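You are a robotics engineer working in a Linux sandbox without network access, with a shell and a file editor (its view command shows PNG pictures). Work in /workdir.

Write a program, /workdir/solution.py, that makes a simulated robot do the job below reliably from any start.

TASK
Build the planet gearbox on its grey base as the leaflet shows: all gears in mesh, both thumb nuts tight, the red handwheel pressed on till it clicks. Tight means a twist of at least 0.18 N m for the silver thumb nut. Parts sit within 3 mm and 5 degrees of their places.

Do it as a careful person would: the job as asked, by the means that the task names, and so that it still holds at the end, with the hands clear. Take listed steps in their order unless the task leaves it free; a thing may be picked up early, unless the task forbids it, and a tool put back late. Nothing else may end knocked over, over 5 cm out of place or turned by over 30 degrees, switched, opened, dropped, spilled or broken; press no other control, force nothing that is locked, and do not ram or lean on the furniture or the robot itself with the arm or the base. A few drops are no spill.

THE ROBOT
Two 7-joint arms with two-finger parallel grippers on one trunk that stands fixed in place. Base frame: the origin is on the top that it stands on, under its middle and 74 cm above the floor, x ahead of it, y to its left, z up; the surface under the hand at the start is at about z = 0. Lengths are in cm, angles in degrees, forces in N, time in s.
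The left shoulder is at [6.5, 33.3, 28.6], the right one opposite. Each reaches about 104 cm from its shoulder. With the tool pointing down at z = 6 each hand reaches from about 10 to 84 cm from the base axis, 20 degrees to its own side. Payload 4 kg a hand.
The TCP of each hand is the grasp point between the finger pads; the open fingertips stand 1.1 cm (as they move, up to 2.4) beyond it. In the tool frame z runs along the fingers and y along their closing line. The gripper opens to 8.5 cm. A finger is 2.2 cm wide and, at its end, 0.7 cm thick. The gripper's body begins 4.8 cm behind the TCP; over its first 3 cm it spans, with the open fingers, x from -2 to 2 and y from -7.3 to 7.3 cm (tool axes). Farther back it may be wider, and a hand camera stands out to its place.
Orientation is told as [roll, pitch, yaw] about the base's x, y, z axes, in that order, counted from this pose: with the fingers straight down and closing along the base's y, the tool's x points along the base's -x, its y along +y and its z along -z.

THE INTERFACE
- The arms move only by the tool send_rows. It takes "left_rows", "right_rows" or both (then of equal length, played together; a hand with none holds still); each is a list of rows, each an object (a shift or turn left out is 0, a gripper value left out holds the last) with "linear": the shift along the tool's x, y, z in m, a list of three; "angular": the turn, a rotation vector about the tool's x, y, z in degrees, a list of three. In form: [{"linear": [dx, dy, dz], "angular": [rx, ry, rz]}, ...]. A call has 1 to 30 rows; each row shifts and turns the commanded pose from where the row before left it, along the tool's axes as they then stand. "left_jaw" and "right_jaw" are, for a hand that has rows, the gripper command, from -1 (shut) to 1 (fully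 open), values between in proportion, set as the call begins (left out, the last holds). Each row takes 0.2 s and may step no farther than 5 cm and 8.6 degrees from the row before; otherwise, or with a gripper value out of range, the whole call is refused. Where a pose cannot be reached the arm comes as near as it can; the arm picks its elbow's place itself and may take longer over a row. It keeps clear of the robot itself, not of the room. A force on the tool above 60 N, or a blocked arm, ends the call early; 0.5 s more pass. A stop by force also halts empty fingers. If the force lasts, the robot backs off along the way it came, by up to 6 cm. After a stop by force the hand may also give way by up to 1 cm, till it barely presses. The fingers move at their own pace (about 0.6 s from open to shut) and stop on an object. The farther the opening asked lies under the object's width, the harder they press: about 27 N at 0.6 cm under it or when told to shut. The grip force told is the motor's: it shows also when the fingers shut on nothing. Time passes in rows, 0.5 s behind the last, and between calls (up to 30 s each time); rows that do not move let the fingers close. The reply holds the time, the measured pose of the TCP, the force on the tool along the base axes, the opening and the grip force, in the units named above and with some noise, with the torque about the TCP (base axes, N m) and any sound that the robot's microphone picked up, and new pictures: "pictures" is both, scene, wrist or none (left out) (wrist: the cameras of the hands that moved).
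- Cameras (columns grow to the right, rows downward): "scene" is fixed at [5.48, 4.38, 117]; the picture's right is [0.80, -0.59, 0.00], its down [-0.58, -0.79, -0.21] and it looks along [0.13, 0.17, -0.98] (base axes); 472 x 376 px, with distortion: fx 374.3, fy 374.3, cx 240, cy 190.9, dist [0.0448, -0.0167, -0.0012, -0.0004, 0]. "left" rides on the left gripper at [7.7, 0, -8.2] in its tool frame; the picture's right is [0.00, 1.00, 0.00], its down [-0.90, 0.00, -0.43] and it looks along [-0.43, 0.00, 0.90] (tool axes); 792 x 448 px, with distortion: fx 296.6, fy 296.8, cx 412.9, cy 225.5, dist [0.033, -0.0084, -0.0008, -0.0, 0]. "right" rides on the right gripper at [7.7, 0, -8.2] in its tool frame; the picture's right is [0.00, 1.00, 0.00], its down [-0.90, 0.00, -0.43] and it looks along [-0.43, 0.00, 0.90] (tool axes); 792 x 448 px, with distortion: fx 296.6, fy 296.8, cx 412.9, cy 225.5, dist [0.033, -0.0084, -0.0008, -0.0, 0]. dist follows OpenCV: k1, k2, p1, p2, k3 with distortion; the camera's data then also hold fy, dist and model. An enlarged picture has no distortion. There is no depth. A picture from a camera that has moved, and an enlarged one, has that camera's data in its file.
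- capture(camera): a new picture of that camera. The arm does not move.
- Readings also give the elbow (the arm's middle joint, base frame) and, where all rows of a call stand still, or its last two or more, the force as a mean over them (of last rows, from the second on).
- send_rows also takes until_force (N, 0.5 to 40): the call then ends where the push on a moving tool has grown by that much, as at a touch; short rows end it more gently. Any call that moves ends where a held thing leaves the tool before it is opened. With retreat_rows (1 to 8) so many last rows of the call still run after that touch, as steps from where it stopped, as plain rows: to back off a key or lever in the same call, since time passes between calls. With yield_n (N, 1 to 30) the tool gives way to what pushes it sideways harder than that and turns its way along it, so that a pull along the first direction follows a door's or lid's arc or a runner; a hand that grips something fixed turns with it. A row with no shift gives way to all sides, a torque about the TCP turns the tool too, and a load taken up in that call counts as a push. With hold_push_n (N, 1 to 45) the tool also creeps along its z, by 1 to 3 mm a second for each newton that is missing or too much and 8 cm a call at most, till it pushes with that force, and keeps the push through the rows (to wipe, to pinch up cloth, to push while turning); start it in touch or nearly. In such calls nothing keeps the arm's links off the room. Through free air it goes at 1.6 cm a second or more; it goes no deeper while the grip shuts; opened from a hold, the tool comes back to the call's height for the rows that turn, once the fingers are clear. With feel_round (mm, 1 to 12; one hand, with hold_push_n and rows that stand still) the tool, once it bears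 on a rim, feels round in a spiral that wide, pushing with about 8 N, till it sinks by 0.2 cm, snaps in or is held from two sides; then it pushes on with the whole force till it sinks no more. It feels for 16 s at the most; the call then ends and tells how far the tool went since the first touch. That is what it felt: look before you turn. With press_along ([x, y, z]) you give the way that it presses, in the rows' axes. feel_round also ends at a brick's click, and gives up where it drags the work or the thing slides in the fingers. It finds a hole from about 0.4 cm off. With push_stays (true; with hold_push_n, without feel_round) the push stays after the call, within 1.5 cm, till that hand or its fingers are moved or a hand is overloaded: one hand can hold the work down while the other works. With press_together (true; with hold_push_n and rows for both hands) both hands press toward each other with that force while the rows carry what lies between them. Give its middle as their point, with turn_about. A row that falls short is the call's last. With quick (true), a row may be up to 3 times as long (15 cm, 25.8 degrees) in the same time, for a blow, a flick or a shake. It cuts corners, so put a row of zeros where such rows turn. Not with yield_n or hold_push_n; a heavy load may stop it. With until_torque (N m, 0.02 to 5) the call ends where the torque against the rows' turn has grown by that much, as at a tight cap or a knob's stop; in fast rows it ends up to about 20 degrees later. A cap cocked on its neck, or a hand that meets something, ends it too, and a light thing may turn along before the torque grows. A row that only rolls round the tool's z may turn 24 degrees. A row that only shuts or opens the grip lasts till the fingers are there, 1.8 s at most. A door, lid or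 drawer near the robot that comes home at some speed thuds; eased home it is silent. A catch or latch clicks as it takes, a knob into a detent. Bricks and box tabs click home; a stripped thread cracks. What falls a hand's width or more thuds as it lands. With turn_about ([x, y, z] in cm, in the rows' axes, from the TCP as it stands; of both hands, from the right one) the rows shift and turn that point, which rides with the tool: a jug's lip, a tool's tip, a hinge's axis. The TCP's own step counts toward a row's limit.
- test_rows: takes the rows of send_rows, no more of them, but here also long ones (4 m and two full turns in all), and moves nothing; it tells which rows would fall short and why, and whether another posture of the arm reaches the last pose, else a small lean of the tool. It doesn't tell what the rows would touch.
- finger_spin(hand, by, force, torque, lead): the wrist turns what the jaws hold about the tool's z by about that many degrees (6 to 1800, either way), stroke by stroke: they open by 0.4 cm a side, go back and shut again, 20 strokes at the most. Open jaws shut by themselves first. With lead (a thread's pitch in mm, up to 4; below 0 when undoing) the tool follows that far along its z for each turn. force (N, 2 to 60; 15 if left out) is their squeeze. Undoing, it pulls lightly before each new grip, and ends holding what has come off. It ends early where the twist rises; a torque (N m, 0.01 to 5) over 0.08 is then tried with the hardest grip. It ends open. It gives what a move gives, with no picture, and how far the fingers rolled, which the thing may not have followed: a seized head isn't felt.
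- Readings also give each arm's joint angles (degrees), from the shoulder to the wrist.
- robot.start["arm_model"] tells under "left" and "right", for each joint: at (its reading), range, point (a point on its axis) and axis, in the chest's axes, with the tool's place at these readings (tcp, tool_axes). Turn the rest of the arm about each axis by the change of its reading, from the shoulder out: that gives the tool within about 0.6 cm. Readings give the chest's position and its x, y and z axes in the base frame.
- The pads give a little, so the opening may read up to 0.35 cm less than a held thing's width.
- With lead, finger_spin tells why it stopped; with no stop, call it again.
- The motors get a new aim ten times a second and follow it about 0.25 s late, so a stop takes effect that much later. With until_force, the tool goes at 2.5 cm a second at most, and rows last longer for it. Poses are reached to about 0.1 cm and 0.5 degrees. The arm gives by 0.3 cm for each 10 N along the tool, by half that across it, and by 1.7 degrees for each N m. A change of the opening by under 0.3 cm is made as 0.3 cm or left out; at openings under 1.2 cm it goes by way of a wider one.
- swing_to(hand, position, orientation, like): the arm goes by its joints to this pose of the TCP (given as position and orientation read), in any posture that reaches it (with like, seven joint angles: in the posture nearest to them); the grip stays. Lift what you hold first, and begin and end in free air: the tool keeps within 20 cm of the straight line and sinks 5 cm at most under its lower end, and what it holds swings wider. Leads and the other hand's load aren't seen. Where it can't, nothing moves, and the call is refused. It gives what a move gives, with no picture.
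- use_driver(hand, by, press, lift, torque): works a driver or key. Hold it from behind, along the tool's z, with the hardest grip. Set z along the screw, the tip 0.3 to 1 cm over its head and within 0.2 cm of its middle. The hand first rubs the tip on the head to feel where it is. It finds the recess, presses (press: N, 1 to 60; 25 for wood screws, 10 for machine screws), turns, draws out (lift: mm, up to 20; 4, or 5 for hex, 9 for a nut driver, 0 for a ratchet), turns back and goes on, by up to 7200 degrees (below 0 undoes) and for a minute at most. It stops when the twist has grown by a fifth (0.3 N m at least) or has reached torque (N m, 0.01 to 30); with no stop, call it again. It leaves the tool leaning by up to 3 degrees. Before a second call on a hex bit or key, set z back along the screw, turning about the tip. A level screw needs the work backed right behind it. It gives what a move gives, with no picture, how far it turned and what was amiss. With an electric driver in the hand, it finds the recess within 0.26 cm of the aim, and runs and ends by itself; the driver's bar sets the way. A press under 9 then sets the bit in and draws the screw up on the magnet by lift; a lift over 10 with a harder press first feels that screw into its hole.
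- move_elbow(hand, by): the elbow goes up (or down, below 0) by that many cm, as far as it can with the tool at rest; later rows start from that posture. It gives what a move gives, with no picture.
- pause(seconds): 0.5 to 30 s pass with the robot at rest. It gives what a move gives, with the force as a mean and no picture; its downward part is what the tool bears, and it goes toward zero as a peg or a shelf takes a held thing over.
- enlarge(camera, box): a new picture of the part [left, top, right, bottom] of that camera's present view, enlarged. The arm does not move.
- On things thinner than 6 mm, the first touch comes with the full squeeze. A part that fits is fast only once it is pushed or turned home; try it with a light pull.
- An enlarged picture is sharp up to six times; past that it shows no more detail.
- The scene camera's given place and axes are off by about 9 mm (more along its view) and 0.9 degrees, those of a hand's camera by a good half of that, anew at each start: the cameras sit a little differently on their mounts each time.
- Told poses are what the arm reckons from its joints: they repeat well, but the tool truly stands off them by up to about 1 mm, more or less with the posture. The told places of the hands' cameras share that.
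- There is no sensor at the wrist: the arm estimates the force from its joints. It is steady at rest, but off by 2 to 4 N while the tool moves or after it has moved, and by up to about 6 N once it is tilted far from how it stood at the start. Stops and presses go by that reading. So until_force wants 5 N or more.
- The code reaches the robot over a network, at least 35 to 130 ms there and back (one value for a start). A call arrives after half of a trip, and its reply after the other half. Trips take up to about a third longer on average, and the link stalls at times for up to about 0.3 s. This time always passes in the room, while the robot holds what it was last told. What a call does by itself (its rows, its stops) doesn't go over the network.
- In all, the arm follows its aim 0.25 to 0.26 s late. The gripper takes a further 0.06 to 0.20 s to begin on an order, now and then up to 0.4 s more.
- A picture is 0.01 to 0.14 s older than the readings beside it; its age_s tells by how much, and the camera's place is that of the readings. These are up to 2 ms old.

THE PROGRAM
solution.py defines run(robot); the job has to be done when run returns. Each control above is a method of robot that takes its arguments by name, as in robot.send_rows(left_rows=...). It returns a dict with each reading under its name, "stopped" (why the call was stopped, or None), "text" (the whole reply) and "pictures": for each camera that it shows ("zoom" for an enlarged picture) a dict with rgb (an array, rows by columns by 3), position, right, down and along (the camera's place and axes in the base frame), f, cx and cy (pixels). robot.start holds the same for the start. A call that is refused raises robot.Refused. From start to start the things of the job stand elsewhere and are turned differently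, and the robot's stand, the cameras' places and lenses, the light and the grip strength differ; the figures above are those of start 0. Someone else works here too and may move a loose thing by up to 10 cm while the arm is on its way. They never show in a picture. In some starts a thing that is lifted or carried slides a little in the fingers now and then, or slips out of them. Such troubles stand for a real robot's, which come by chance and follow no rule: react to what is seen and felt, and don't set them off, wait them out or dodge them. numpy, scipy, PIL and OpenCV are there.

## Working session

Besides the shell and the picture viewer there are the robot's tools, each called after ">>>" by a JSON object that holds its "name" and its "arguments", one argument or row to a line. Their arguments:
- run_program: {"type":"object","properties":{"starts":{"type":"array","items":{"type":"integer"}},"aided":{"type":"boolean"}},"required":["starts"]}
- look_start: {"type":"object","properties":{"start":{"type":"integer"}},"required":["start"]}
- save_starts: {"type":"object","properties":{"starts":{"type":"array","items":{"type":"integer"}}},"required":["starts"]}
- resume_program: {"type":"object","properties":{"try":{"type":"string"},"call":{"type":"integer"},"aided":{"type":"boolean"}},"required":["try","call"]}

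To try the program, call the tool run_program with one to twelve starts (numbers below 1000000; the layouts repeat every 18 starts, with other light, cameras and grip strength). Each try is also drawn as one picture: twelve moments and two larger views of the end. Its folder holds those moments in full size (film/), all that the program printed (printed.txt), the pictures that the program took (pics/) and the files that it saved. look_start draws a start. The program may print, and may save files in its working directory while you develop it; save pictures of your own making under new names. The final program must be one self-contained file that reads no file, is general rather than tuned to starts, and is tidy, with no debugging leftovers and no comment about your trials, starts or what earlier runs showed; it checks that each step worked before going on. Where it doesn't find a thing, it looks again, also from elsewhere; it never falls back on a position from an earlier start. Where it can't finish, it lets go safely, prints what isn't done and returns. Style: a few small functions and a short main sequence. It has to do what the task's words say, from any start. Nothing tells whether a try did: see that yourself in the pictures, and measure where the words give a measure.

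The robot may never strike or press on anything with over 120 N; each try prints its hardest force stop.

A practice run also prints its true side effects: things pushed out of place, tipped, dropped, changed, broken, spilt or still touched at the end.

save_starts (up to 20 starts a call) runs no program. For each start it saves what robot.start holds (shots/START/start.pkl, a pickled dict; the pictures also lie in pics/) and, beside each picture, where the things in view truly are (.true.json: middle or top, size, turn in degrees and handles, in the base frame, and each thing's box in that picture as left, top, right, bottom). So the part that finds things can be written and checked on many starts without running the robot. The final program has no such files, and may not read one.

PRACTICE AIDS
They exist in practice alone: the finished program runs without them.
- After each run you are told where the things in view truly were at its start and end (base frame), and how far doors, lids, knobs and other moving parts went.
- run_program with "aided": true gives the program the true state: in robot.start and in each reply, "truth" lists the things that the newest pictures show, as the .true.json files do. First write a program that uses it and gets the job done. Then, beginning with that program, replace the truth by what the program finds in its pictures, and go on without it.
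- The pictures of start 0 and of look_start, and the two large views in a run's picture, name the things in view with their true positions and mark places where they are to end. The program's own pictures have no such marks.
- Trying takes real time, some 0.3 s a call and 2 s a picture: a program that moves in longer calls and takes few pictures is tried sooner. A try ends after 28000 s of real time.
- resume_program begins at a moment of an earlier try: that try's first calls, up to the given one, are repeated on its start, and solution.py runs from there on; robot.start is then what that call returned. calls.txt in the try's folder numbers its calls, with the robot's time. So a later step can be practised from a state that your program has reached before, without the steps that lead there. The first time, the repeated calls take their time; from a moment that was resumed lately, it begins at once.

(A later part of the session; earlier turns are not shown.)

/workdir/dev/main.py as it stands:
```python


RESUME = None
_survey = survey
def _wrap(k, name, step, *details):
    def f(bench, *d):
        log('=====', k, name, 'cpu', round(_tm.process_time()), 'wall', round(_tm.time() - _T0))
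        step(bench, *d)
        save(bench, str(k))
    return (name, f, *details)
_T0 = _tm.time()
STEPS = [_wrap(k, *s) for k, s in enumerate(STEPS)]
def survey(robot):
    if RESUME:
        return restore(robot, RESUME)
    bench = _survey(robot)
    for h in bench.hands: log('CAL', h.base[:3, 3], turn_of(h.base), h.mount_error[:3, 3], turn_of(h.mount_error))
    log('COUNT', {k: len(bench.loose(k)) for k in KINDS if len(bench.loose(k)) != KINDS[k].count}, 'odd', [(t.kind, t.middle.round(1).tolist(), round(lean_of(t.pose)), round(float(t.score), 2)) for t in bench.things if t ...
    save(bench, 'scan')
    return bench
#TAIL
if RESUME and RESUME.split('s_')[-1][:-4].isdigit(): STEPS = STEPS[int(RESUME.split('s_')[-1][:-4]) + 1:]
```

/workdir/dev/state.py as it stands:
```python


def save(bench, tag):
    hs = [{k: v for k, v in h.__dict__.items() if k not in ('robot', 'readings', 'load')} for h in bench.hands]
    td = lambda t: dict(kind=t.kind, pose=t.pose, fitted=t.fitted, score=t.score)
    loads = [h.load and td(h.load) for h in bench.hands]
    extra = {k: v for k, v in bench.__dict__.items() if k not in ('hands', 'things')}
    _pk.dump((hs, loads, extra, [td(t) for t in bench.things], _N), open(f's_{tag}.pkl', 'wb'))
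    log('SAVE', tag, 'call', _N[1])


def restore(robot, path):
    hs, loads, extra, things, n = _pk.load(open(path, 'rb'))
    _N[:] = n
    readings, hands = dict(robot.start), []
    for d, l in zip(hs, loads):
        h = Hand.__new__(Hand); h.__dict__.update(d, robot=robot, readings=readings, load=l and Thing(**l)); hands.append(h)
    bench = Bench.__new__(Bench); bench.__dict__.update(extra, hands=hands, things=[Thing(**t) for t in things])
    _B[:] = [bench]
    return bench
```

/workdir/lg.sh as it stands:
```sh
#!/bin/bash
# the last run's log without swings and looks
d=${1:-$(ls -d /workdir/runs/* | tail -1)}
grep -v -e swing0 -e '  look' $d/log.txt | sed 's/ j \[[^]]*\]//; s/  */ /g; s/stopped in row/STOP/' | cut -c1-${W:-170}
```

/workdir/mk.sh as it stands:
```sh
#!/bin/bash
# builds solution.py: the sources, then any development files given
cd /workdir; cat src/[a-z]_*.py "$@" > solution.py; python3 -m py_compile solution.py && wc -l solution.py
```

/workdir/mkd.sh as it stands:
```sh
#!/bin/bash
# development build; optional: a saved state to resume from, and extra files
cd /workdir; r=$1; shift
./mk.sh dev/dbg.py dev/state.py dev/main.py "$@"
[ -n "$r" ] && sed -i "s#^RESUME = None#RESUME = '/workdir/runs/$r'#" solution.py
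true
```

```bash
cd /workdir && cat src/f_parts.py src/g_grip.py
```

```text
# ---------------------------------------------------------------- finding the parts

@dataclass
class Kind:
    count: int
    period: float       # the turn after which it looks the same again; 0 if it is round
    two_way: bool       # whether either end may be up
    width: float = 0    # its width where it is gripped
    aside: float = 0    # how far that is from its axis
    tips: tuple = ()    # how far down it the fingertips go, in an upright grip and in a slanting one
    level: float = 0    # how high over the base it comes to rest
    entry: float = 0    # how high over that it first meets the gearbox


KINDS = dict(
    axle=Kind(3, 0, True, 1.2, 0, (2.2, 2), -1.2, 1.2),
    sun=Kind(1, 30, False, 1.2, 0, (3.6, 3.3), -1, 1),
    planet=Kind(3, 30, False, 2.08, 0, (1.35, 1.4), 0, 3.6),
    ring=Kind(1, 10, True, 1.7, 6.05, (0.25, 0.25), 0, 1.2),
    spacer=Kind(2, 0, True, 2, 0, (0.9, 0.4), 0, 4.7),
    plate=Kind(1, 360, True, 7.8, 0.9, (0.15, 0.15), 2.5, 3),
    bush=Kind(1, 0, False, 2.6, 0, (1, 0.4), 2.5, 3),
    nut=Kind(2, 0, False, 2.76, 0, (0.6, 0.3), 4.1, 0.6),
    wheel=Kind(1, 0, False, 4.34, 0, (1.1, 0.6), 4.5, 1),
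    holder=Kind(1, 360, True),
)
TINTS = dict(holder=(0.33, -0.23), plate=(-0.13, -0.01), ring=(0.19, -0.22), sun=(0.62, -0.41), wheel=(1.25, 0.02),
             planet=(-0.55, 0.5), bush=(0.27, -0.56))
GREYS = ("nut", "spacer", "axle")
SURE = 0.78


def stances(kind, leans):
    """Ways for a part to rest on the bench with its middle over the origin."""
    solid, period = SHAPES[kind], KINDS[kind].period
    turns = np.arange(0, period or 1, (30 if period == 360 else 12) / solid.radius)
    for lean in leans:
        for heading, turn in product(range(0, 360, 15), turns[::2]) if lean % 180 else product([0], turns):
            pose = spin(heading) @ pitch(lean) @ spin(turn) @ frame(-solid.middle)
            yield up(-apply(pose, solid.rims)[:, 2].min()) @ pose


def best_fit(views, kind, guesses, reach, leeway):
    """The pose within reach of the guesses that fits the pictures best, and its score."""
    solid = SHAPES[kind]
    tolerance = max(0.18, solid.size / 25)
    guesses = likely_poses(views[-1:], solid, guesses, grid(reach, reach / 18), tolerance, 12)
    if len(views) > 1:
        sight = unit(apply(guesses[0], solid.middle) - views[-1].pose[:3, 3])
        guesses = likely_poses(views, solid, guesses, grid(4 * leeway[2], 0.1, [sight]), tolerance, 12)
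    guesses = likely_poses(views, solid, guesses, grid(reach / 4, reach / 40), tolerance / 2, 4)
    return max((refine(views, solid, guess, (*leeway, 5 * bool(KINDS[kind].period))) for guess in guesses), key=lambda fit: fit[1])


def recognise(bench, views, kinds, point, reach):
    """What the pictures most likely show about a point: a part that stands on the bench, or else one that leans, lies or has fallen on the base."""
    def resting(kind, leans, floors, leeway):
        solid, pixel = SHAPES[kind], views[-1].pixels(point)
        steepest = 0 if solid.size > 5 else 90 if KINDS[kind].two_way else 180
        guesses = [frame((*views[-1].ground(pixel, floor + apply(pose, solid.middle)[2])[:2], floor)) @ pose
                   for floor in floors for pose in stances(kind, [lean for lean in leans if lean <= steepest])]
        pose, score = best_fit(views, kind, guesses, reach, leeway)
        return Thing(kind, pose, score=score)

    standing = max((resting(kind, (0, 180), [0], (0.5, 0.5, 0.05, 0.03, 0.03, 0)) for kind in kinds), key=lambda thing: thing.score)
    if standing.score > 0.86:
        return standing
    floors = (0, 1.6, 3.4, 5.2) if norm((point - bench.base[:3, 3])[:2]) < 13 else [0]
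    other = max((resting(kind, (0, 20, 38, 55, 72, 90, 108, 130, 155, 180), floors, (0.5, 0.5, 0.5, 8, 8, 8)) for kind in kinds),
                key=lambda thing: thing.score)
    log('  stances', standing.kind, round(float(standing.score), 2), other.kind, round(lean_of(other.pose)), round(float(other.score), 2))
    return other if other.score > standing.score + 0.1 else standing


def patches(view, mask, height, least):
    """The middles of the patches of a mask that are at least so many square cm large."""
    _, _, sizes, middles = cv2.connectedComponentsWithStats(np.uint8(mask))
    points = view.ground(middles[1:], height)
    return [point for point, size in zip(points, sizes[1:, -1]) if size > least * view.scale(point) ** 2]


def suspects(bench, view):
    """Yields the places of a wide view that the known things do not explain, each with the kinds that it might be."""
    def is_new(point, kinds, apart):
        return all(norm((thing.middle - point)[:2]) > apart for thing in bench.things if thing.kind in kinds and thing.score > SURE)

    ground = view.ground(np.dstack(np.meshgrid(*map(np.arange, view.limit + 1)))[::3, ::3])
    shown = bench.within(ground, 1.2) & view.shows(ground.reshape(-1, 3)).reshape(ground.shape[:2])
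    shown = widen(~shown.repeat(3, 0).repeat(3, 1), 6)[:len(view.rgb), :len(view.rgb[0])] == 0
    if shown.mean() < 0.05:
        return
    tints = cv2.GaussianBlur(view.tones[..., 1:], (0, 0), 1.5)
    tints -= np.median(tints[shown], axis=0)
    unlike = np.array([norm(tints - tint, axis=2) / (0.4 * norm(tint) + 0.02) for tint in TINTS.values()])
    for kind, own in zip(TINTS, unlike):
        for point in patches(view, shown & (own < 1) & (own == unlike.min(0)), 1.2, SHAPES[kind].radius ** 2 / 7):
            if bench.lacks(kind) and is_new(point, [kind], 3):
                yield point, [kind]
    view.disregard([thing for thing in bench.things if thing.score > SURE], 8)
    for point in patches(view, widen(shown & (view.edge_field()[0] > 0.025), 2), 1.5, 1.5):
        if any(map(bench.lacks, GREYS)) and is_new(point, GREYS, 1.5):
            yield point, list(filter(bench.lacks, GREYS))


def viewpoints(bench, hand, point, back):
    """Tool poses from which the camera sees a point, the handiest first."""
    obstacles, now = bench.obstacles(hand), hand.posture(hand.pose)[5]
    options = []
    for heading, tilt, more in product(range(0, 360, 20), (0, 20, -20, 35, -35), (0, 4)):
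        pose = tool_pose(point, heading, tilt) @ up(-back - more)
        swivel, *_, roll = hand.posture(pose)
        options.append((20 * abs(tilt) + 60 * more + 30 * max(0, abs(swivel) - 85) + abs(roll - now), pose))
    for _, pose in sorted(options, key=lambda option: option[0]):
        eye = (pose @ hand.mount)[:3, 3]
        if bench.allows(hand, pose, hand.gap, obstacles, 1.5) and not any(thing.hides([point], eye)[0] for thing in bench.tall()):
            yield pose


def look_over(bench, point, back):
    """Looks at the bench round a point with the handier hand, and notes what is there. Returns the view, if there is one."""
    for hand in sorted(bench.hands, key=lambda hand: norm((point - hand.shoulder)[:2]) + 18 * parked(hand)):
        if visit(bench, hand, viewpoints(bench, hand, point, back)):
            view = hand.look(point, back + 4, bench.tall())
            for place, kinds in suspects(bench, view):
                size = max(SHAPES[kind].size for kind in kinds)
                close = hand.look(place, 2.5 * size + 3, bench.tall())
                close.disregard([thing for thing in bench.things if thing.score > SURE], int(0.2 * close.scale(place)))
                thing = recognise(bench, [close], kinds, place, 1.2 + size / 2)
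                log('SEEN', thing.kind, thing.middle, round(lean_of(thing.pose)), round(float(thing.score), 2))
                if thing.score > (0.68 if thing.kind in GREYS else 0.55):
                    bench.note(thing)
            return view
    return None


def search(bench, kinds, back):
    """Looks the bench over from back cm away, beginning where a part was last seen, until no part of these kinds is missing."""
    spots = bench.spots(4, 3)
    spots = spots[room_round(spots, bench.tall()) > 2]
    spots = spots[np.argsort(norm(spots - bench.last_seen, axis=1))]
    while len(spots) and any(map(bench.lacks, kinds)):
        view = look_over(bench, spots[norm(spots - spots[0], axis=1) < 0.7 * back].mean(0), back)
        spots = spots[~((norm(spots - spots[0], axis=1) < 5) | (view is not None and view.shows(spots, 40)))]


def look_at(bench, hand, part):
    return hand.look(part.middle, 2 * part.solid.size + 3, bench.screens(part))


def measure(bench, hand, part, hover):
    """Looks at a part from the side and then from the hover pose, and corrects its pose."""
    roll = hand.posture(hover)[5]
    sides = (pose for pose in viewpoints(bench, hand, part.middle, 6 + part.solid.size) if 60 < abs(hand.posture(pose)[5] - roll) < 130)
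    views = [look_at(bench, hand, part)] if visit(bench, hand, sides) else []
    travel(bench, hand, hover)
    found = recognise(bench, views + [look_at(bench, hand, part)], [part.kind], part.middle, 1.6)
    log('MEASURE', part.kind, found.middle, round(lean_of(found.pose), 1), round(float(found.score), 2), 'moved', found.middle - part.middle, len(views))
    if found.score < 0.6:
        bench.forget(part)
        raise Trouble(f"a {part.kind} is not where it was")
    part.pose, part.score = found.pose, 1


# ---------------------------------------------------------------- gripping

SLIGHT_TILTS = (0, 12, -12, 24, -24)
ALL_TILTS = (*SLIGHT_TILTS, 36, -36, 48, -48, 57, -57, 66, -66)


@dataclass
class Plan:
    hand: Hand
    tool: np.ndarray
    gap: float
    cost: float
    direct: bool = False


def grips(part, side, tilt):
    """Tool poses all round a part that grip it, with the fingertips just off what it rests on."""
    kind, slant = KINDS[part.kind], abs(np.sin(np.radians(tilt)))
    tip, floor = fingertip(kind.width), max(0, part.skin[:, 2].min())
    corners = list(product((-1.1, 1.1), (-kind.width / 2 - 0.8, kind.width / 2 + 0.8), [tip]))
    grip = tool_pose((kind.aside, 0, kind.tips[abs(tilt) > 30] + 1.3 * slant), side, tilt) @ up(0.45 * slant - tip)
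    for turn in [0] if kind.period == 360 else bearing(part.pose[2]) + np.arange(0, 360, 15):
        tool = part.pose @ spin(turn) @ grip
        lift = floor + 0.2 - apply(tool, corners)[:, 2].min()
        if lift < 0.62:
            yield up(max(lift, 0)) @ tool


def strain(bench, hand, tool, gap, obstacles):
    """How awkward it is to bring the hand down to a tool pose; infinite if it cannot be done."""
    slack, room = min(hand.slack(up(height) @ tool) for height in (0, 6)), 1.2
    for height in (0, 1.5, 3, 6):
        if slack > 1 and room > 0.12:
            room = min(room, bench.clearance(hand, up(height) @ tool, gap, obstacles))
    if slack <= 1 or room <= 0.12:
        return np.inf
    return 10 / room + 40 / min(slack, 12) + lean_of(tool @ DOWN) / 2 + abs(hand.posture(tool)[[1, 5]]).sum() / 100


def best_goal(bench, hand, load, goals, but=()):
    """The cost of the best of the goal poses for a part whose pose is given in the tool frame, and that goal."""
    obstacles, gap = bench.obstacles(hand, but), min(KINDS[load.kind].width + 0.8, OPEN)
    costs = [strain(bench, hand, goal @ inv(load.pose), gap, obstacles) for goal in goals]
    return min(costs), goals[np.argmin(costs)]


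def plan_grip(bench, part, goals, hands, tilts):
    """The best way to grip a part so that it can be put down in one of the goal poses, or None."""
    kind, plans = KINDS[part.kind], []
    for tilt in tilts:
        for hand, side in product(hands, (90, -90) if kind.aside else [0]):
            obstacles = bench.obstacles(hand, but=[part])
            options = [Plan(hand, tool, gap, strain(bench, hand, tool, gap, obstacles) + extra) for tool in grips(part, side, tilt)
                       for gap, extra in ((min(kind.width + 1.6, OPEN), 0), (kind.width + 0.7, 8))]
            for plan in sorted((option for option in options if option.cost < np.inf), key=lambda option: option.cost)[:1]:
                plan.cost += 3 * parked(hand) + best_goal(bench, hand, Thing(part.kind, inv(plan.tool) @ part.pose), goals, [part])[0]
                plans.append(plan)
        if any(plan.cost < 35 + abs(tilt) for plan in plans):
            break
    return min((plan for plan in plans if plan.cost < np.inf), key=lambda plan: plan.cost, default=None)


def free_places(bench, part):
    """Upright poses for a part in a few roomy places that are nearby and in easy reach."""
    spots = bench.spots(4, 10)
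    room = room_round(spots, [thing for thing in bench.things if thing is not part]) - part.solid.radius
    awkward = sum(abs(norm((spots - hand.shoulder)[:, :2], axis=1) - 48) > 19 for hand in bench.hands)
    cost = norm(spots - part.middle, axis=1) / 12 + 3 * awkward - np.minimum(room, 7) + 100 * (room < 2.5)
    return [frame(spot) @ spin(turn) for spot in spots[np.argsort(cost)[:4]] for turn in range(0, 360, 20)]


def choose_grip(bench, part, goals, hands):
    """A grip that brings a part straight to its seat, or else one that stands it up in a free place, or None."""
    plan = lean_of(part.pose) < 8 and plan_grip(bench, part, goals, hands, SLIGHT_TILTS)
    if plan:
        return replace(plan, direct=True)
    plan = plan_grip(bench, part, free_places(bench, part), hands, ALL_TILTS)
    if plan is None and KINDS[part.kind].two_way and lean_of(part.pose) > 45:
        part.pose = part.pose @ up(part.solid.levels[-1]) @ DOWN
        plan = plan_grip(bench, part, free_places(bench, part), hands, ALL_TILTS)
    return plan


def holds(hand, kind):
    return -0.45 < hand.gap - KINDS[kind].width < 0.3


def check_load(hand):
    """Looks how the part sits in the fingers. Its distance from the camera is left as it is, unless it has slid."""
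    load = hand.load
    if not holds(hand, load.kind):
        raise Trouble(f"the {load.kind} has slipped")
    view = hand.look(apply(hand.pose, load.middle), 2 * load.solid.size + 2)
    tool, large, turn = hand.pose, load.solid.size > 5, 3 * bool(KINDS[load.kind].period)
    held = tool @ load.pose
    pose, score = refine([view], load.solid, held, (0.1 * large, 0.1, 0.1, large, large, 0, turn), tool)
    log('LOAD', load.kind, (inv(tool) @ pose)[:3, 3], 'change', (inv(tool) @ pose - load.pose)[:3, 3], turn_of(inv(held) @ pose), round(float(score), 2))
    if score < 0.8 or norm((pose - held)[:3, 3]) > 0.25:
        pivot = tool @ up(fingertip(hand.gap) - 0.6)
        guesses = [pivot @ pitch(angle) @ inv(pivot) @ held for angle in range(-40, 41, 4)]
        guesses = likely_poses([view], load.solid, guesses, grid(1.2, 0.06, tool[:3, [1, 2]].T), 0.1, 4)
        slid, better = max((refine([view], load.solid, guess, (0.1, 0.1, 0.3, 0.5 * large, 3, 0, turn), tool) for guess in [pose] + guesses),
                           key=lambda fit: fit[1])
        log('SLID?', 'change', (inv(tool) @ slid - load.pose)[:3, 3], turn_of(inv(tool) @ slid @ inv(load.pose)), round(float(better), 2))
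        if better > max(score + 0.1, 0.55):
            pose, score = slid, better
    if score > 0.45:
        load.pose = inv(tool) @ pose


def above(part, plan):
    """The plan's tool pose, raised till the fingertips are clear of the part."""
    return up(part.skin[:, 2].max() + 1.8 - apply(plan.tool, (0, 0, fingertip(plan.gap)))[2]) @ plan.tool


def pick(bench, part, plan):
    hand = plan.hand
    hand.set_gap(plan.gap)
    travel(bench, hand, above(part, plan))
    bench.forget(part)
    for height, step in ((0.6, 0.5), (0, 0.3)):
        if hand.move(up(height) @ plan.tool, step=step, until_force=10)["stopped"]:
            raise Trouble(f"the fingers met something at the {part.kind}")
    held = inv(hand.pose) @ part.pose
    hand.set_gap(0)
    if not holds(hand, part.kind):
        hand.set_gap(plan.gap)
        raise Trouble(f"the fingers did not get the {part.kind}")
    hand.load = Thing(part.kind, held)
    hand.move(up(2) @ hand.pose, step=0.7)
    check_load(hand)


def fetch(bench, kind, goals, attempt):
    """Picks up a part of the kind. Returns the hand, and whether it holds the part so that it can go to its seat."""
    search(bench, [kind], 28 - 4 * (attempt % 3))
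    for part in sorted(bench.loose(kind), key=lambda thing: norm(thing.middle - goals[0][:3, 3])):
        plan = choose_grip(bench, part, goals, bench.hands)
        if plan:
            plan.hand.set_gap(plan.gap)
            measure(bench, plan.hand, part, above(part, plan))
            plan = choose_grip(bench, part, goals, [plan.hand])
        if plan:
            log('PLAN', kind, plan.hand.name, plan.hand.posture(plan.tool), round(lean_of(plan.tool @ DOWN)), round(plan.gap, 1), round(plan.cost), plan.direct)
            pick(bench, part, plan)
            return plan.hand, plan.direct
    raise Trouble(f"no {kind} is to be found where it can be gripped")


def let_go(bench, hand):
    load, hand.load = hand.load, None
    bench.last_seen = apply(hand.pose, load.middle)
    hand.set_gap(min(KINDS[load.kind].width + 0.8, OPEN))
    hand.move(up(5) @ hand.pose, step=0.8)


def set_aside(bench, hand):
    """Stands the held part up in a free place."""
    load = hand.load
    cost, goal = best_goal(bench, hand, load, free_places(bench, Thing(load.kind, hand.pose @ load.pose)))
    log('ASIDE', load.kind, goal[:3, 3], round(cost, 1), hand.posture(goal @ inv(load.pose)))
    if cost == np.inf:
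        raise Trouble(f"there is no place to put the {load.kind} down")
    travel(bench, hand, up(2) @ goal @ inv(load.pose))
    if holds(hand, load.kind):
        check_load(hand)
    hand.move(up(0.8) @ goal @ inv(load.pose), step=0.4, until_force=8)
    hand.move(up(-0.3) @ goal @ inv(load.pose), step=0.12, until_force=5)
    let_go(bench, hand)
    bench.note(Thing(load.kind, goal))


def empty_hands(bench):
    """Puts down what a hand still holds, or notes where it was lost."""
    for hand in bench.hands:
        if hand.load and hand.gap > 0.5:
            set_aside(bench, hand)
        elif hand.load:
            let_go(bench, hand)
```

```bash
cd /workdir && cat src/h_fit.py src/i_main.py
```

```text
# ---------------------------------------------------------------- fitting

ATTEMPTS = 10
NUT_DOWN, LEAD, TWIST = 3.4, 1.25, 0.35


def mesh_turn(bench, kind):
    """The turn at which a gear's teeth fall between those of the gears that are there."""
    suns, planets = ([bearing((inv(bench.base) @ gear.pose)[:, 0]) for gear in bench.fitted(name)] for name in ("sun", "planet"))
    if kind == "planet":
        return 15 - suns[0]
    return bearing(polar(1, 12 * np.array(planets)).sum(0)) / 36 if kind == "ring" else 0


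def seats(bench, base, kind, place):
    """All the poses that put a part in its place on the base."""
    turns = mesh_turn(bench, kind) + np.arange(0, 360, KINDS[kind].period or 15)
    return [base @ frame((*place, KINDS[kind].level)) @ spin(turn) for turn in turns]


def hover(bench, hand, goals):
    """Brings the held part just over its seat, and returns the seat."""
    load, entry = hand.load, KINDS[hand.load.kind].entry
    for _ in range(3):
        cost, goal = best_goal(bench, hand, load, goals)
        tool = goal @ inv(load.pose)
        if cost == np.inf or lean_of(tool @ DOWN) > 36:
            raise Trouble(f"the {load.kind} sits too badly in the fingers")
        travel(bench, hand, up(entry + 2) @ tool)
        check_load(hand)
        if norm((goal @ inv(load.pose) - tool)[:3, 3]) < 0.6:
            break
    for height in (0.9, 0.5, 0.25):
        hand.move(up(entry + height) @ goal @ inv(load.pose), step=0.4, until_force=10)
    log('   off', (hand.pose @ load.pose - goal)[:3, 3], turn_of(inv(goal) @ hand.pose @ load.pose))
    return goal


def press(hand, force, **options):
    """Pushes the held part straight down."""
    return hand.send([{}] * 8, hold_push_n=force, press_along=(-hand.pose[2, :3]).tolist(), **options)


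def wiggle(hand):
    """Turns the held part to and fro about its axis under a light push."""
    part, held = hand.pose @ hand.load.pose, hand.load.pose
    turns = np.sin(np.radians(np.arange(18, 361, 18))) * 25 / hand.load.solid.radius
    hand.follow([part @ spin(turn) @ inv(held) for turn in turns], hold_push_n=6, press_along=(-hand.pose[2, :3]).tolist())


def sink(hand, goal):
    """Lowers the held part into its seat, feeling for the way where it catches; tells whether it got there."""
    def height():
        if not holds(hand, hand.load.kind):
            raise Trouble(f"the {hand.load.kind} has slipped")
        log('   height', (hand.pose @ hand.load.pose - goal)[:3, 3], turn_of(inv(goal) @ hand.pose @ hand.load.pose))
        return (hand.pose @ hand.load.pose - goal)[2, 3]

    hand.move(up(-0.25) @ goal @ inv(hand.load.pose), step=0.15, until_force=6)
    for way in ("press", "press", "feel", "press", "wiggle", "press"):
        if height() < (0.15 if way == "press" else 0.35):
            return True
        if way == "wiggle":
            wiggle(hand)
        else:
            press(hand, 8, **{"feel_round": 3} if way == "feel" else {})
    return height() < 0.35


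def put(bench, hand, goals):
    """Puts the held part in its seat and lets go; the handwheel is pressed till it clicks."""
    kind = hand.load.kind
    for _ in range(2):
        goal = hover(bench, hand, goals)
        hand.heard = ""
        if sink(hand, goal):
            for force in (20, 28, 36) if kind == "wheel" else ():
                if not clicked(hand):
                    press(hand, force)
            if kind != "wheel" or clicked(hand):
                return let_go(bench, hand)
        hand.move(up(KINDS[kind].entry + 1.5) @ goal @ inv(hand.load.pose), step=0.5, until_force=20)
    raise Trouble(f"the {kind} does not go into its seat")


def clicked(hand):
    return "snap" in hand.heard or "click" in hand.heard


def seen_at(bench, hand, kind, seat):
    """The part that the hand's camera sees in a seat, or None."""
    part = Thing(kind, seat, fitted=True)
    screens = [thing for thing in bench.screens(part) if thing.kind != kind or norm(thing.middle - part.middle) > 1]
    view = hand.look(part.middle, 2 * part.solid.size + 3, screens)
    period = KINDS[kind].period % 360
    guess = likely_poses([view], part.solid, [seat @ spin(turn) for turn in np.arange(0, period or 1, 2)], grid(0.1, 0.05), 0.08, 1)[0]
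    sight = spin(bearing(view.pose[:3, 3] - part.middle))
    part.pose, score = refine([view], part.solid, guess, (0, 0.1, 0.3, 0.3, 0.3, 0, 3 * bool(KINDS[kind].period)), sight)
    log('SEAT', kind, (part.pose - seat)[:3, 3], turn_of(inv(seat) @ part.pose), round(float(score), 2))
    return part if score > 0.55 and norm((part.pose - seat)[:3, 3]) < 0.35 else None


def inspect(bench, kind, place, level):
    """Looks, from up to three sides, whether a part sits in its place; notes it there if so."""
    hand = min(bench.hands, key=parked)
    seat = hand.base @ frame((*place, level))
    for attempt in range(3):
        roll = hand.posture(hand.pose)[5]
        sides = (pose for pose in viewpoints(bench, hand, seat[:3, 3], 13) if abs(hand.posture(pose)[5] - roll) > 70)
        near = attempt == 0 and norm((hand.pose - seat)[:3, 3]) < 15
        part = (near or visit(bench, hand, sides)) and seen_at(bench, hand, kind, seat)
        if part:
            part.pose = bench.base @ frame((*place, level)) @ spin(bearing((inv(seat) @ part.pose)[:, 0]))
            bench.things = [thing for thing in bench.things if thing.kind != kind or norm(thing.middle - part.middle) > 1] + [part]
            return True
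    return False


def install(bench, kind, place=(0, 0)):
    """Fetches a part and puts it in its place, again and again until it is seen there."""
    for attempt in range(ATTEMPTS):
        try:
            empty_hands(bench)
            goals = seats(bench, bench.base, kind, place)
            if attempt and norm((bench.last_seen - goals[0][:3, 3])[:2]) < 2 and inspect(bench, kind, place, KINDS[kind].level):
                return
            hand, direct = fetch(bench, kind, goals, attempt)
            if direct:
                put(bench, hand, seats(bench, hand.base, kind, place))
        except Trouble as trouble:
            log('TROUBLE', trouble)
            back_off(bench)
    raise Trouble(f"a {kind} could not be fitted")


def back_off(bench):
    for hand in bench.hands:
        if not parked(hand):
            hand.move(up(4) @ hand.pose, step=0.8, until_force=20)


def read_teeth(bench):
    """Looks again how the gears that are in place stand turned."""
    for gear in bench.fitted("sun") + bench.fitted("planet"):
        inspect(bench, gear.kind, apply(inv(bench.base), gear.pose[:3, 3])[:2], KINDS[gear.kind].level)


def turn_nut(bench, place, by):
    """Spins the nut on a stud with the fingers, and returns why that stopped, if it did."""
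    gap = KINDS["nut"].width + 1.2
    at = (*place, NUT_DOWN + 0.9 + fingertip(gap))
    plans = [Plan(hand, tool, gap, strain(bench, hand, tool, gap, bench.obstacles(hand, bench.fitted("nut"))) + 10 * parked(hand))
             for hand in bench.hands for tool in [hand.base @ tool_pose(at, heading) for heading in range(0, 360, 30)]]
    plan = min(plans, key=lambda plan: plan.cost)
    hand = plan.hand
    hand.set_gap(gap)
    travel(bench, hand, up(4) @ plan.tool)
    for height in (2, 0.5, 0):
        if hand.move(up(height) @ plan.tool, step=0.5, until_force=10)["stopped"]:
            raise Trouble("the fingers met something at the nut")
    reply = hand.call("finger_spin", hand=hand.name, by=by, lead=float(np.sign(by) * LEAD), torque=TWIST)
    hand.set_gap(gap)
    hand.move(up(4) @ hand.pose, step=0.8)
    hand.move(up(5) @ plan.tool)
    hand.call("move_elbow", hand=hand.name, by=20)
    return reply["stopped"] or ""


def tighten(bench, place):
    """Screws a nut down until the twist tells that it is tight, and looks that it is down on the plate."""
    for _ in range(8):
        try:
            why = turn_nut(bench, place, 1800)
            if "torque asked for" in why or "too hard" in why:
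                if inspect(bench, "nut", place, NUT_DOWN):
                    return
                turn_nut(bench, place, -400)
        except Trouble as trouble:
            log('TROUBLE', trouble)
            back_off(bench)
    raise Trouble("a nut could not be tightened")


# ---------------------------------------------------------------- the job

def survey(robot):
    """Finds the base, the leaflet and the parts."""
    readings = dict(robot.start)
    hands = [Hand(robot, name, readings) for name in ("left", "right")]
    bench = Bench(hands, find_base(hands))
    for hand in hands[::-1]:
        calibrate(bench, hand)
    find_leaflet(bench)
    bench.last_seen = apply(bench.base, (0, 200, 0))
    search(bench, KINDS, 28)
    return bench


def fit_gear(bench, kind, place=(0, 0)):
    read_teeth(bench)
    install(bench, kind, place)


STEPS = [*[("axle", install, "axle", place) for place in AXLE_SEATS],
         ("sun gear", install, "sun"),
         *[("planet gear", fit_gear, "planet", place) for place in AXLE_SEATS],
         ("ring gear", fit_gear, "ring"),
         *[("spacer", install, "spacer", place) for place in STUD_SEATS],
         ("bridge plate", install, "plate"),
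         ("collar bush", install, "bush"),
         *[step for place in STUD_SEATS for step in (("thumb nut", install, "nut", place), ("tightening it", tighten, place))],
         ("handwheel", install, "wheel")]


def stand_clear(bench):
    """Puts down what is still held and lifts both hands away."""
    for _ in range(3):
        try:
            empty_hands(bench)
            for hand in bench.hands:
                if not parked(hand):
                    park(bench, hand)
            return
        except Trouble:
            back_off(bench)


def run(robot):
    bench, steps = None, list(STEPS)
    try:
        bench = survey(robot)
        while steps:
            _, step, *details = steps[0]
            step(bench, *details)
            steps.pop(0)
        print("The gearbox is built.")
    except Trouble as trouble:
        print(f"Stopped: {trouble}. Not done: {', '.join(name for name, *_ in steps)}.")
    if bench:
        stand_clear(bench)
```

```bash
cd /workdir && ./mkd.sh && ls runs | tail -5
```

```text
1430 solution.py
019_start14
019_start2
019_start3
019_start5
019_start8
```

>>> {"name": "run_program", "arguments": {
  "starts": [1]
}}

```text
start 1: the program ran to its end; ended at 570 s after 287 calls; force stops 0; side effects: none; picture: runs/020_start1/film.png
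truly, at the start (base frame, cm): steel axle middle [37.9, -28.8, 2.3], turned 49.0 degrees; blue planet gear middle [24.1, 52.1, 1.2], turned -130.0 degrees; steel axle middle [42.3, -17.3, 2.3], turned -113.0 degrees; blue planet gear middle [21.0, 26.8, 1.2], turned -150.0 degrees; steel axle middle [45.8, 10.2, 2.3], turned -43.0 degrees; blue planet gear middle [32.6, 51.2, 1.2], turned 13.0 degrees; orange sun gear middle [46.7, 1.7, 3.3], turned -12.0 degrees; plywood ring gear middle [37.7, 36.9, 0.7], turned 161.0 degrees; clear bridge plate middle [55.3, -13.0, 0.5], turned -148.0 degrees; black spacer middle [22.3, -20.7, 1.3], turned 170.0 degrees; black spacer middle [40.7, -5.6, 1.3], turned -117.0 degrees; brass collar bush middle [19.5, 3.9, 0.9], turned -29.0 degrees; silver thumb nut middle [16.7, -13.7, 0.9], turned -127.0 degrees; silver thumb nut middle [14.5, -7.3, 0.9], turned 103.0 degrees; red handwheel middle [47.9, -26.2, 1.2], turned -21.0 degrees; gearbox leaflet middle [61.6, 20.8, 13.3], turned -92.0 degrees
truly, at the end (base frame, cm): steel axle middle [37.9, -28.8, 2.3], turned 49.0 degrees; blue planet gear middle [24.1, 52.1, 1.2], turned -130.0 degrees; steel axle middle [32.5, 15.6, 2.7], turned -84.0 degrees; blue planet gear middle [21.0, 26.8, 1.2], turned -150.0 degrees; steel axle middle [37.9, 12.5, 2.7], turned -43.0 degrees; blue planet gear middle [32.6, 51.2, 1.2], turned 13.0 degrees; orange sun gear middle [48.1, 0.3, 2.9], turned -6.0 degrees; plywood ring gear middle [37.7, 36.9, 0.7], turned 161.0 degrees; clear bridge plate middle [55.3, -13.0, 0.5], turned -148.0 degrees; black spacer middle [22.3, -20.7, 1.3], turned 170.0 degrees; black spacer middle [40.7, -5.6, 1.3], turned -117.0 degrees; brass collar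 bush middle [19.5, 3.9, 0.9], turned -29.0 degrees; silver thumb nut middle [16.7, -13.7, 0.9], turned -127.0 degrees; silver thumb nut middle [14.5, -7.3, 0.9], turned 103.0 degrees; red handwheel middle [47.9, -26.2, 1.2], turned -21.0 degrees
Stopped: a axle could not be fitted. Not done: axle, sun gear, planet gear, planet gear, planet gear, ring gear, spacer, spacer, bridge plate, collar bush, thumb nut, tightening it, thumb nut, tightening it, handwheel.
```

```bash
cd /workdir && ./lg.sh | grep -v '^ #' | head -120
```

```text
LEAFLET [61.73 20.73 -0.08] -1.3791087336498111 0.9476243812600096
SEEN planet [32.54 51.23 1.24] 0 0.98
SEEN planet [24.07 52.17 1.18] 0 0.95
 stances nut 0.18 axle 44 0.7
SEEN axle [56.24 42.17 2.29] 44 0.7
SEEN ring [37.63 36.94 0.78] 0 0.94
 stances spacer 0.86 axle 38 0.93
SEEN spacer [21.03 26.86 1.26] 0 0.86
 stances axle 0.24 spacer 78 0.46
SEEN spacer [41.28 44.67 1.38] 78 0.46
 stances nut 0.44 axle 39 0.71
SEEN axle [34.34 24.8 1.74] 39 0.71
 stances spacer 0.4 spacer 91 0.5
SEEN spacer [56.96 41.26 1.04] 91 0.5
 stances planet 0.67 planet 179 0.71
SEEN planet [20.81 27.47 1.18] 180 0.67
 stances nut 0.38 spacer 65 0.62
SEEN spacer [5.86 0.59 1.25] 65 0.62
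SEEN holder [ 34.27 -12.93 0.87] 0 0.98
SEEN sun [46.64 1.79 3.26] 0 0.92
 stances axle 0.81 axle 23 0.82
SEEN axle [53.33 7.57 2.31] 0 0.81
 stances axle 0.6 axle 19 0.64
SEEN axle [47.6 3.15 2.31] 0 0.6
SEEN axle [45.71 10.31 2.29] 0 0.95
 stances axle 0.58 axle 21 0.62
SEEN axle [47.62 3.17 2.31] 0 0.58
SEEN spacer [40.56 -5.69 1.2 ] 0 0.95
 stances planet 0.67 planet 179 0.64
SEEN planet [21.22 26.11 1.19] 180 0.67
SEEN bush [19.46 3.99 0.85] 0 0.99
SEEN nut [ 16.65 -13.52 0.89] 0 0.92
SEEN nut [14.44 -7.15 0.88] 0 0.91
 stances axle 0.3 axle 57 0.43
SEEN axle [6.01 0.8 1.84] 57 0.43
 stances plate 0.33 plate 0 0.34
SEEN plate [ 54.79 -12.11 0.44] 0 0.33
SEEN wheel [ 47.9 -26.08 1.2 ] 0 0.92
 stances axle 0.52 axle 22 0.72
SEEN axle [34.75 0.89 1.5 ] 22 0.72
 stances axle 0.46 axle 42 0.58
SEEN axle [ 48.08 -16.4 1.31] 42 0.58
 stances axle 0.48 axle 20 0.73
SEEN axle [34.47 0.76 1.46] 20 0.73
 stances axle 0.18 axle 36 0.43
SEEN axle [33.6 -0.27 4.72] 36 0.43
SEEN axle [ 42.27 -17.18 2.3 ] 0 0.97
SEEN plate [ 54.81 -12.09 0.47] 0 0.96
CAL [34.27 12.58 1.58] [-0.06 0.11 -0. ] [ 0.21 -0.46 0.59] [-0.12 0.15 0.07]
CAL [34.32 12.6 1.57] [-0.03 0.04 -0.04] [ 0.67 -0.01 0.18] [-0.25 0.29 0.21]
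COUNT {} odd [('planet', [21.2, 26.1, 1.2], 180, 0.67)]
SAVE scan call 208
===== 0 axle cpu 118 wall 242
MEASURE axle [45.84 10.37 2.35] 0.0 0.95 moved [0.12 0.06 0.07] 1
PLAN axle right [47.43 52.62 73.39 -0. 54.01 -7.76] 0 2.8 26 True
LOAD axle [-0.01 -0.01 4.58] change [-0. -0.07 -0.09] [0. 0. 0.] 0.89
LOAD axle [-0.01 0.02 4.6 ] change [-0. 0.03 0.01] [ 0. 0. -0.] 0.87
 off [0.02 0.01 1.49] [-0.12 -0.06 0.04]
 height [0.11 0.04 0.13] [ 0.13 -0.23 0.04]
SEAT axle [-0.01 -0.05 -0.03] [-0.16 0.12 -0. ] 0.98
SAVE 0 call 240
===== 1 axle cpu 121 wall 262
 stances axle 0.75 axle 21 0.85
MEASURE axle [53.14 7.26 2.29] 0.0 0.75 moved [-0.19 -0.3 -0.02] 0
MEASURE axle [ 42.29 -17.17 2.32] 0.0 0.94 moved [0.03 0.01 0.02] 1
PLAN axle right [ 23.56 35.07 115.59 -0. 29.35 -2.61] 0 2.8 26 True
LOAD axle [-0. -0.14 4.57] change [-0. -0.18 -0.06] [-0. 0. -0.] 0.87
LOAD axle [-0. -0.06 4.7 ] change [0. 0.08 0.13] [-0. 0. -0.] 0.91
 off [-0. -0.03 1.48] [-0.1 -0.31 -0.36]
 height [ 0.03 -0. -0.01] [-0.14 -0.22 0.14]
SEAT axle [-0. -0.01 0.01] [-0.19 0.15 -0. ] 0.98
SAVE 1 call 277
===== 2 axle cpu 128 wall 293
TROUBLE no axle is to be found where it can be gripped
TROUBLE no axle is to be found where it can be gripped
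TROUBLE no axle is to be found where it can be gripped
TROUBLE no axle is to be found where it can be gripped
TROUBLE no axle is to be found where it can be gripped
TROUBLE no axle is to be found where it can be gripped
TROUBLE no axle is to be found where it can be gripped
TROUBLE no axle is to be found where it can be gripped
TROUBLE no axle is to be found where it can be gripped
TROUBLE no axle is to be found where it can be gripped
```

View /workdir/runs/020_start1/film.png

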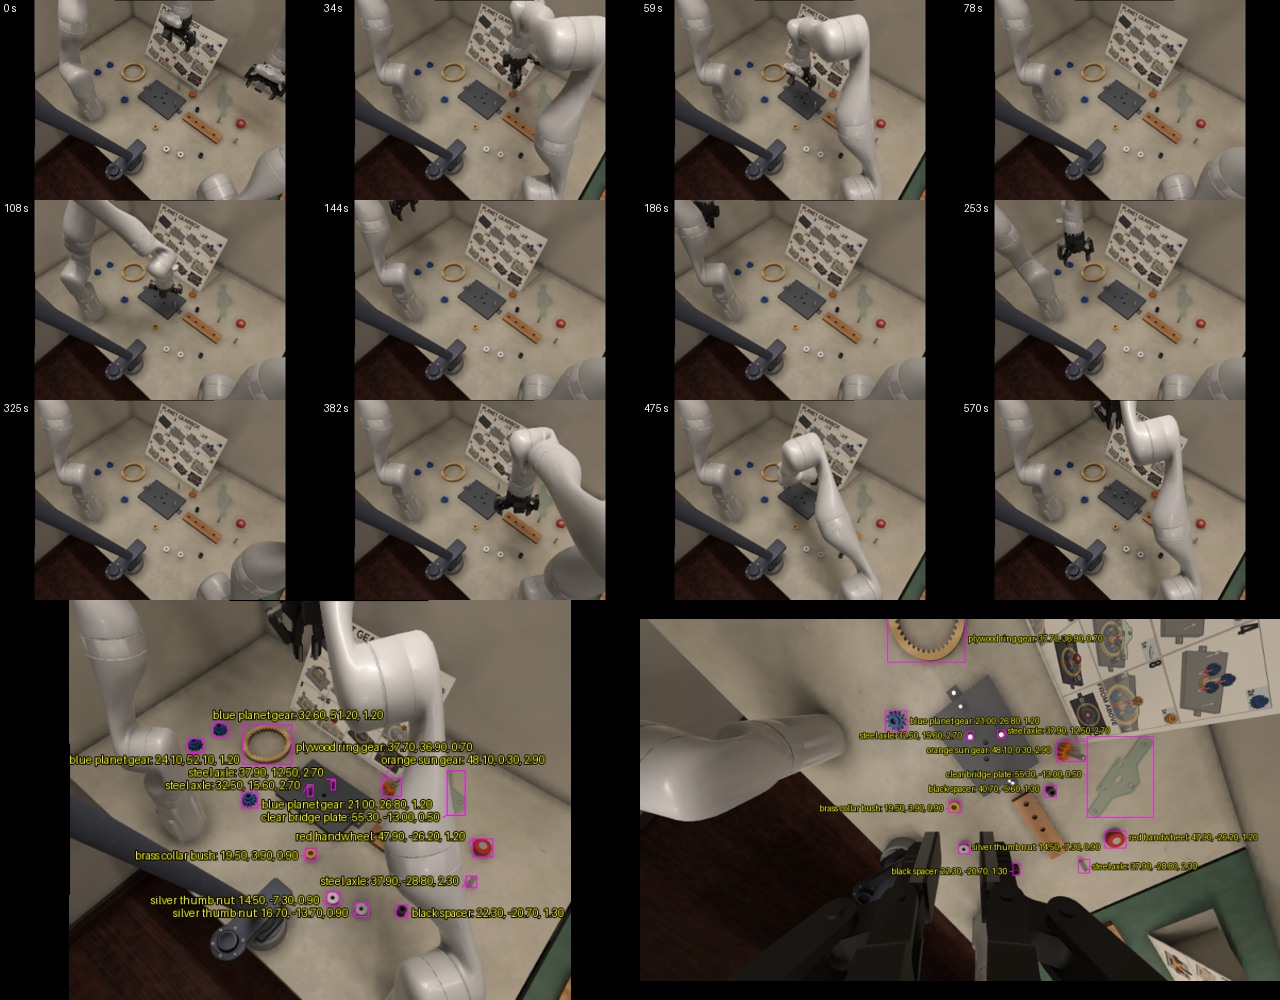

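```bash
cd /workdir && cat dev/dv.py; grep -n -e look -e SEEN runs/020_start1/log.txt | cut -c1-110 | sed -n 14,100p
```

```text
import sys,pickle,glob,time,json,os
_src=''.join(open(f).read() for f in sorted(glob.glob('/workdir/src/[a-z]_*.py')))
exec(compile(_src,'sol','exec'))
log=print
from PIL import Image
np.set_printoptions(suppress=True,precision=2,linewidth=170)
def draw(v,items,s=1,text=''):
    im=cv2.resize(np.clip(v.rgb*1.25,0,255).astype(np.uint8),None,fx=s,fy=s,interpolation=cv2.INTER_AREA if s<1 else cv2.INTER_CUBIC)
    for solid,pose in items:
        for u in v.edges_of(solid,pose)[1]:
            cv2.circle(im,(int(round((u[0]+.5)*s-.5)),int(round((u[1]+.5)*s-.5))),1 if s>=1 else 0,(0,255,0),-1)
    cv2.putText(im,text,(3,14),0,.5,(255,255,0)); return im
def tile(ims,cols,out='/tmp/a.png'):
    h=max(i.shape[0] for i in ims);w=max(i.shape[1] for i in ims); W=np.zeros((h*((len(ims)+cols-1)//cols),w*cols,3),np.uint8)
    for k,i in enumerate(ims): W[k//cols*h:k//cols*h+i.shape[0],k%cols*w:k%cols*w+i.shape[1]]=i
    Image.fromarray(W).save(out)
def load(f,err=None):
    d=pickle.load(open(f,'rb')); pic=dict(d['pic']); pic['rgb']=cv2.imdecode(pic['rgb'],1)[...,::-1].copy()
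    sc=[Thing(n,p) for n,p in d['screens'] if n]
    v=View(pic,d['err'] if err is None else err,[Thing('fingers',d['tool'],solid=fingers_solid(d['gap']))]+sc); v.d=d; return v
_NAMES = dict(axle='steel axle', sun='sun gear', planet='planet gear', ring='ring gear', spacer='black spacer', plate='bridge plate', bush='collar bush', nut='silver thumb nut', wheel='handwheel', holder='axle holder', leaflet='gearbox leaflet')
def truth(s):
    out=[]
    for f in glob.glob(f'/workdir/shots/{s}/pics/*.true.json'):
        for t in json.load(open(f))['things']:
            for k,n in _NAMES.items():
                if n in t['name'] and not any(o.kind==k and norm(o.c-t['centre'])<1 for o in out):
                    pose=frame((*t['centre'][:2],0))@spin(t['yaw']+90)
                    if k=='plate': pose=pose@frame((-.9,0,0))
                    if k=='leaflet': pose=pose@frame(turn=(90,0,0))
                    th=Thing(k,pose); th.c=np.array(t['centre']); th.tilt=t['tilt']; out.append(th)
    return out
def scans(run):
    return [v for v in map(load,sorted(glob.glob(f'/workdir/runs/{run}/v*.pkl'))) if v.d['who'] in ('look_down','look_over') and v.d['size']>22 and v.d['size'] in (24,32)]
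48:  look v014 left find_leaflet [58.28 12.59  9.53] 55
54:  look v015 left look_over [34.27 61.61 -0.07] 32
55:  look v016 left look_over [32.43 51.11  1.2 ] 8.938486760109852
56:SEEN planet [32.54 51.23  1.24] 0 0.98
57:  look v017 left look_over [24.25 52.14  1.2 ] 8.938486760109852
58:SEEN planet [24.07 52.17  1.18] 0 0.95
62:  look v018 left look_over [64.71 59.47 -0.12] 32
63:  look v019 left look_over [56.  43.3  1.5] 8.942432162002355
65:SEEN axle [56.24 42.17  2.29] 44 0.7
71:  look v020 left look_over [ 2.27 59.15 -0.  ] 32
75:  look v021 left look_over [42.09 44.06 -0.07] 32
76:  look v022 left look_over [37.02 37.26  1.2 ] 20.338540884399706
77:SEEN ring [37.63 36.94  0.78] 0 0.94
78:  look v023 left look_over [22.87 28.66  1.5 ] 8.942432162002355
80:SEEN spacer [21.03 26.86  1.26] 0 0.86
81:  look v024 left look_over [39.13 43.7   1.5 ] 8.942432162002355
83:SEEN spacer [41.28 44.67  1.38] 78 0.46
84:  look v025 left look_over [34.31 24.48  1.5 ] 8.942432162002355
86:SEEN axle [34.34 24.8   1.74] 39 0.71
87:  look v026 left look_over [56.25 43.01  1.5 ] 8.942432162002355
89:SEEN spacer [56.96 41.26  1.04] 91 0.5
92:  look v027 left look_over [22.77 43.58 -0.03] 32
93:  look v028 left look_over [20.88 26.95  1.2 ] 8.938486760109852
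95:SEEN planet [20.81 27.47  1.18] 180 0.67
98:  look v029 left look_over [ 2.27 22.25  0.03] 32
99:  look v030 left look_over [7.38 1.32 1.5 ] 8.942432162002355
101:SEEN spacer [5.86 0.59 1.25] 65 0.62
105:  look v031 left look_over [47.36 18.76 -0.05] 32
106:  look v032 left look_over [34.37 -7.19  1.2 ] 28.846905037160642
107:SEEN holder [ 34.27 -12.93   0.87] 0 0.98
108:  look v033 left look_over [46.69  1.76  1.2 ] 12.606313028420425
109:SEEN sun [46.64  1.79  3.26] 0 0.92
110:  look v034 left look_over [51.41  8.61  1.5 ] 8.942432162002355
112:SEEN axle [53.33  7.57  2.31] 0 0.81
113:  look v035 left look_over [48.33  3.79  1.5 ] 8.942432162002355
115:SEEN axle [47.6   3.15  2.31] 0 0.6
116:  look v036 left look_over [45.79 10.31  1.5 ] 8.942432162002355
117:SEEN axle [45.71 10.31  2.29] 0 0.95
118:  look v037 left look_over [46.54  1.57  1.5 ] 8.942432162002355
120:SEEN axle [47.62  3.17  2.31] 0 0.58
121:  look v038 left look_over [40.86 -5.36  1.5 ] 8.942432162002355
122:SEEN spacer [40.56 -5.69  1.2 ] 0 0.95
125:  look v039 left look_over [22.9   8.58  0.01] 32
126:  look v040 left look_over [21.06 26.7   1.2 ] 8.938486760109852
128:SEEN planet [21.22 26.11  1.19] 180 0.67
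129:  look v041 left look_over [19.43  3.98  1.2 ] 6.8830561417522675
130:SEEN bush [19.46  3.99  0.85] 0 0.99
131:  look v042 left look_over [ 17.07 -13.     1.5 ] 8.942432162002355
132:SEEN nut [ 16.65 -13.52   0.89] 0 0.92
133:  look v043 left look_over [14.82 -6.9   1.5 ] 8.942432162002355
134:SEEN nut [14.44 -7.15  0.88] 0 0.91
135:  look v044 left look_over [7.67 0.22 1.5 ] 8.942432162002355
137:SEEN axle [6.01 0.8  1.84] 57 0.43
147:  look v045 right look_over [ 32.   -13.5    0.01] 32
148:  look v046 right look_over [ 47.96 -16.18   1.2 ] 28.354055395537806
150:SEEN plate [ 54.79 -12.11   0.44] 0 0.33
151:  look v047 right look_over [ 48.09 -26.24   1.2 ] 9.199243905509768
152:SEEN wheel [ 47.9  -26.08   1.2 ] 0 0.92
153:  look v048 right look_over [35.25 -0.26  1.5 ] 8.942432162002355
155:SEEN axle [34.75  0.89  1.5 ] 22 0.72
156:  look v049 right look_over [ 48.24 -17.32   1.5 ] 8.942432162002355
158:SEEN axle [ 48.08 -16.4    1.31] 42 0.58
159:  look v050 right look_over [34.43  1.    1.5 ] 8.942432162002355
161:SEEN axle [34.47  0.76  1.46] 20 0.73
162:  look v051 right look_over [30.33  1.17  1.5 ] 8.942432162002355
164:SEEN axle [33.6  -0.27  4.72] 36 0.43
165:  look v052 right look_over [ 42.44 -17.19   1.5 ] 8.942432162002355
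166:SEEN axle [ 42.27 -17.18   2.3 ] 0 0.97
169:  look v053 right look_over [ 59.84 -11.28  -0.04] 32
170:  look v054 right look_over [ 55.73 -11.92   1.2 ] 28.354055395537806
171:SEEN plate [ 54.81 -12.09   0.47] 0 0.96
173:  look v055 right look_over [70.27 -5.42 -0.07] 32
179:  look v056 right look_over [  5.86 -19.42   0.07] 32
185:  look v057 right look_over [ 52.45 -40.51  -0.  ] 32
187:  look v058 right look_over [ 68.66 -40.22  -0.03] 32
193:  look v059 right look_over [  5.82 -41.19   0.09] 32
196:  look v060 right look_over [ 31.6  -42.08   0.04] 32
209:  look v061 right look_at [45.71 10.31  2.29] 7.7539457296018846
211:  look v062 right look_at [45.71 10.31  2.29] 7.7539457296018846
220:  look v063 right check_load [45.88 10.32  4.27] 6.7539457296018846
224:  look v064 right check_load [37.88 12.57  5.84] 6.7539457296018846
234:  look v065 right seen_at [37.92 12.6   2.67] 7.7539457296018846
241:  look v066 right look_at [53.33  7.57  2.31] 7.7539457296018846
248:  look v067 right look_at [ 42.27 -17.18   2.3 ] 7.7539457296018846
250:  look v068 right look_at [ 42.27 -17.18   2.3 ] 7.7539457296018846
259:  look v069 right check_load [ 42.3  -17.18   4.35] 6.7539457296018846
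266:  look v070 right check_load [32.56 15.7   5.97] 6.7539457296018846
```

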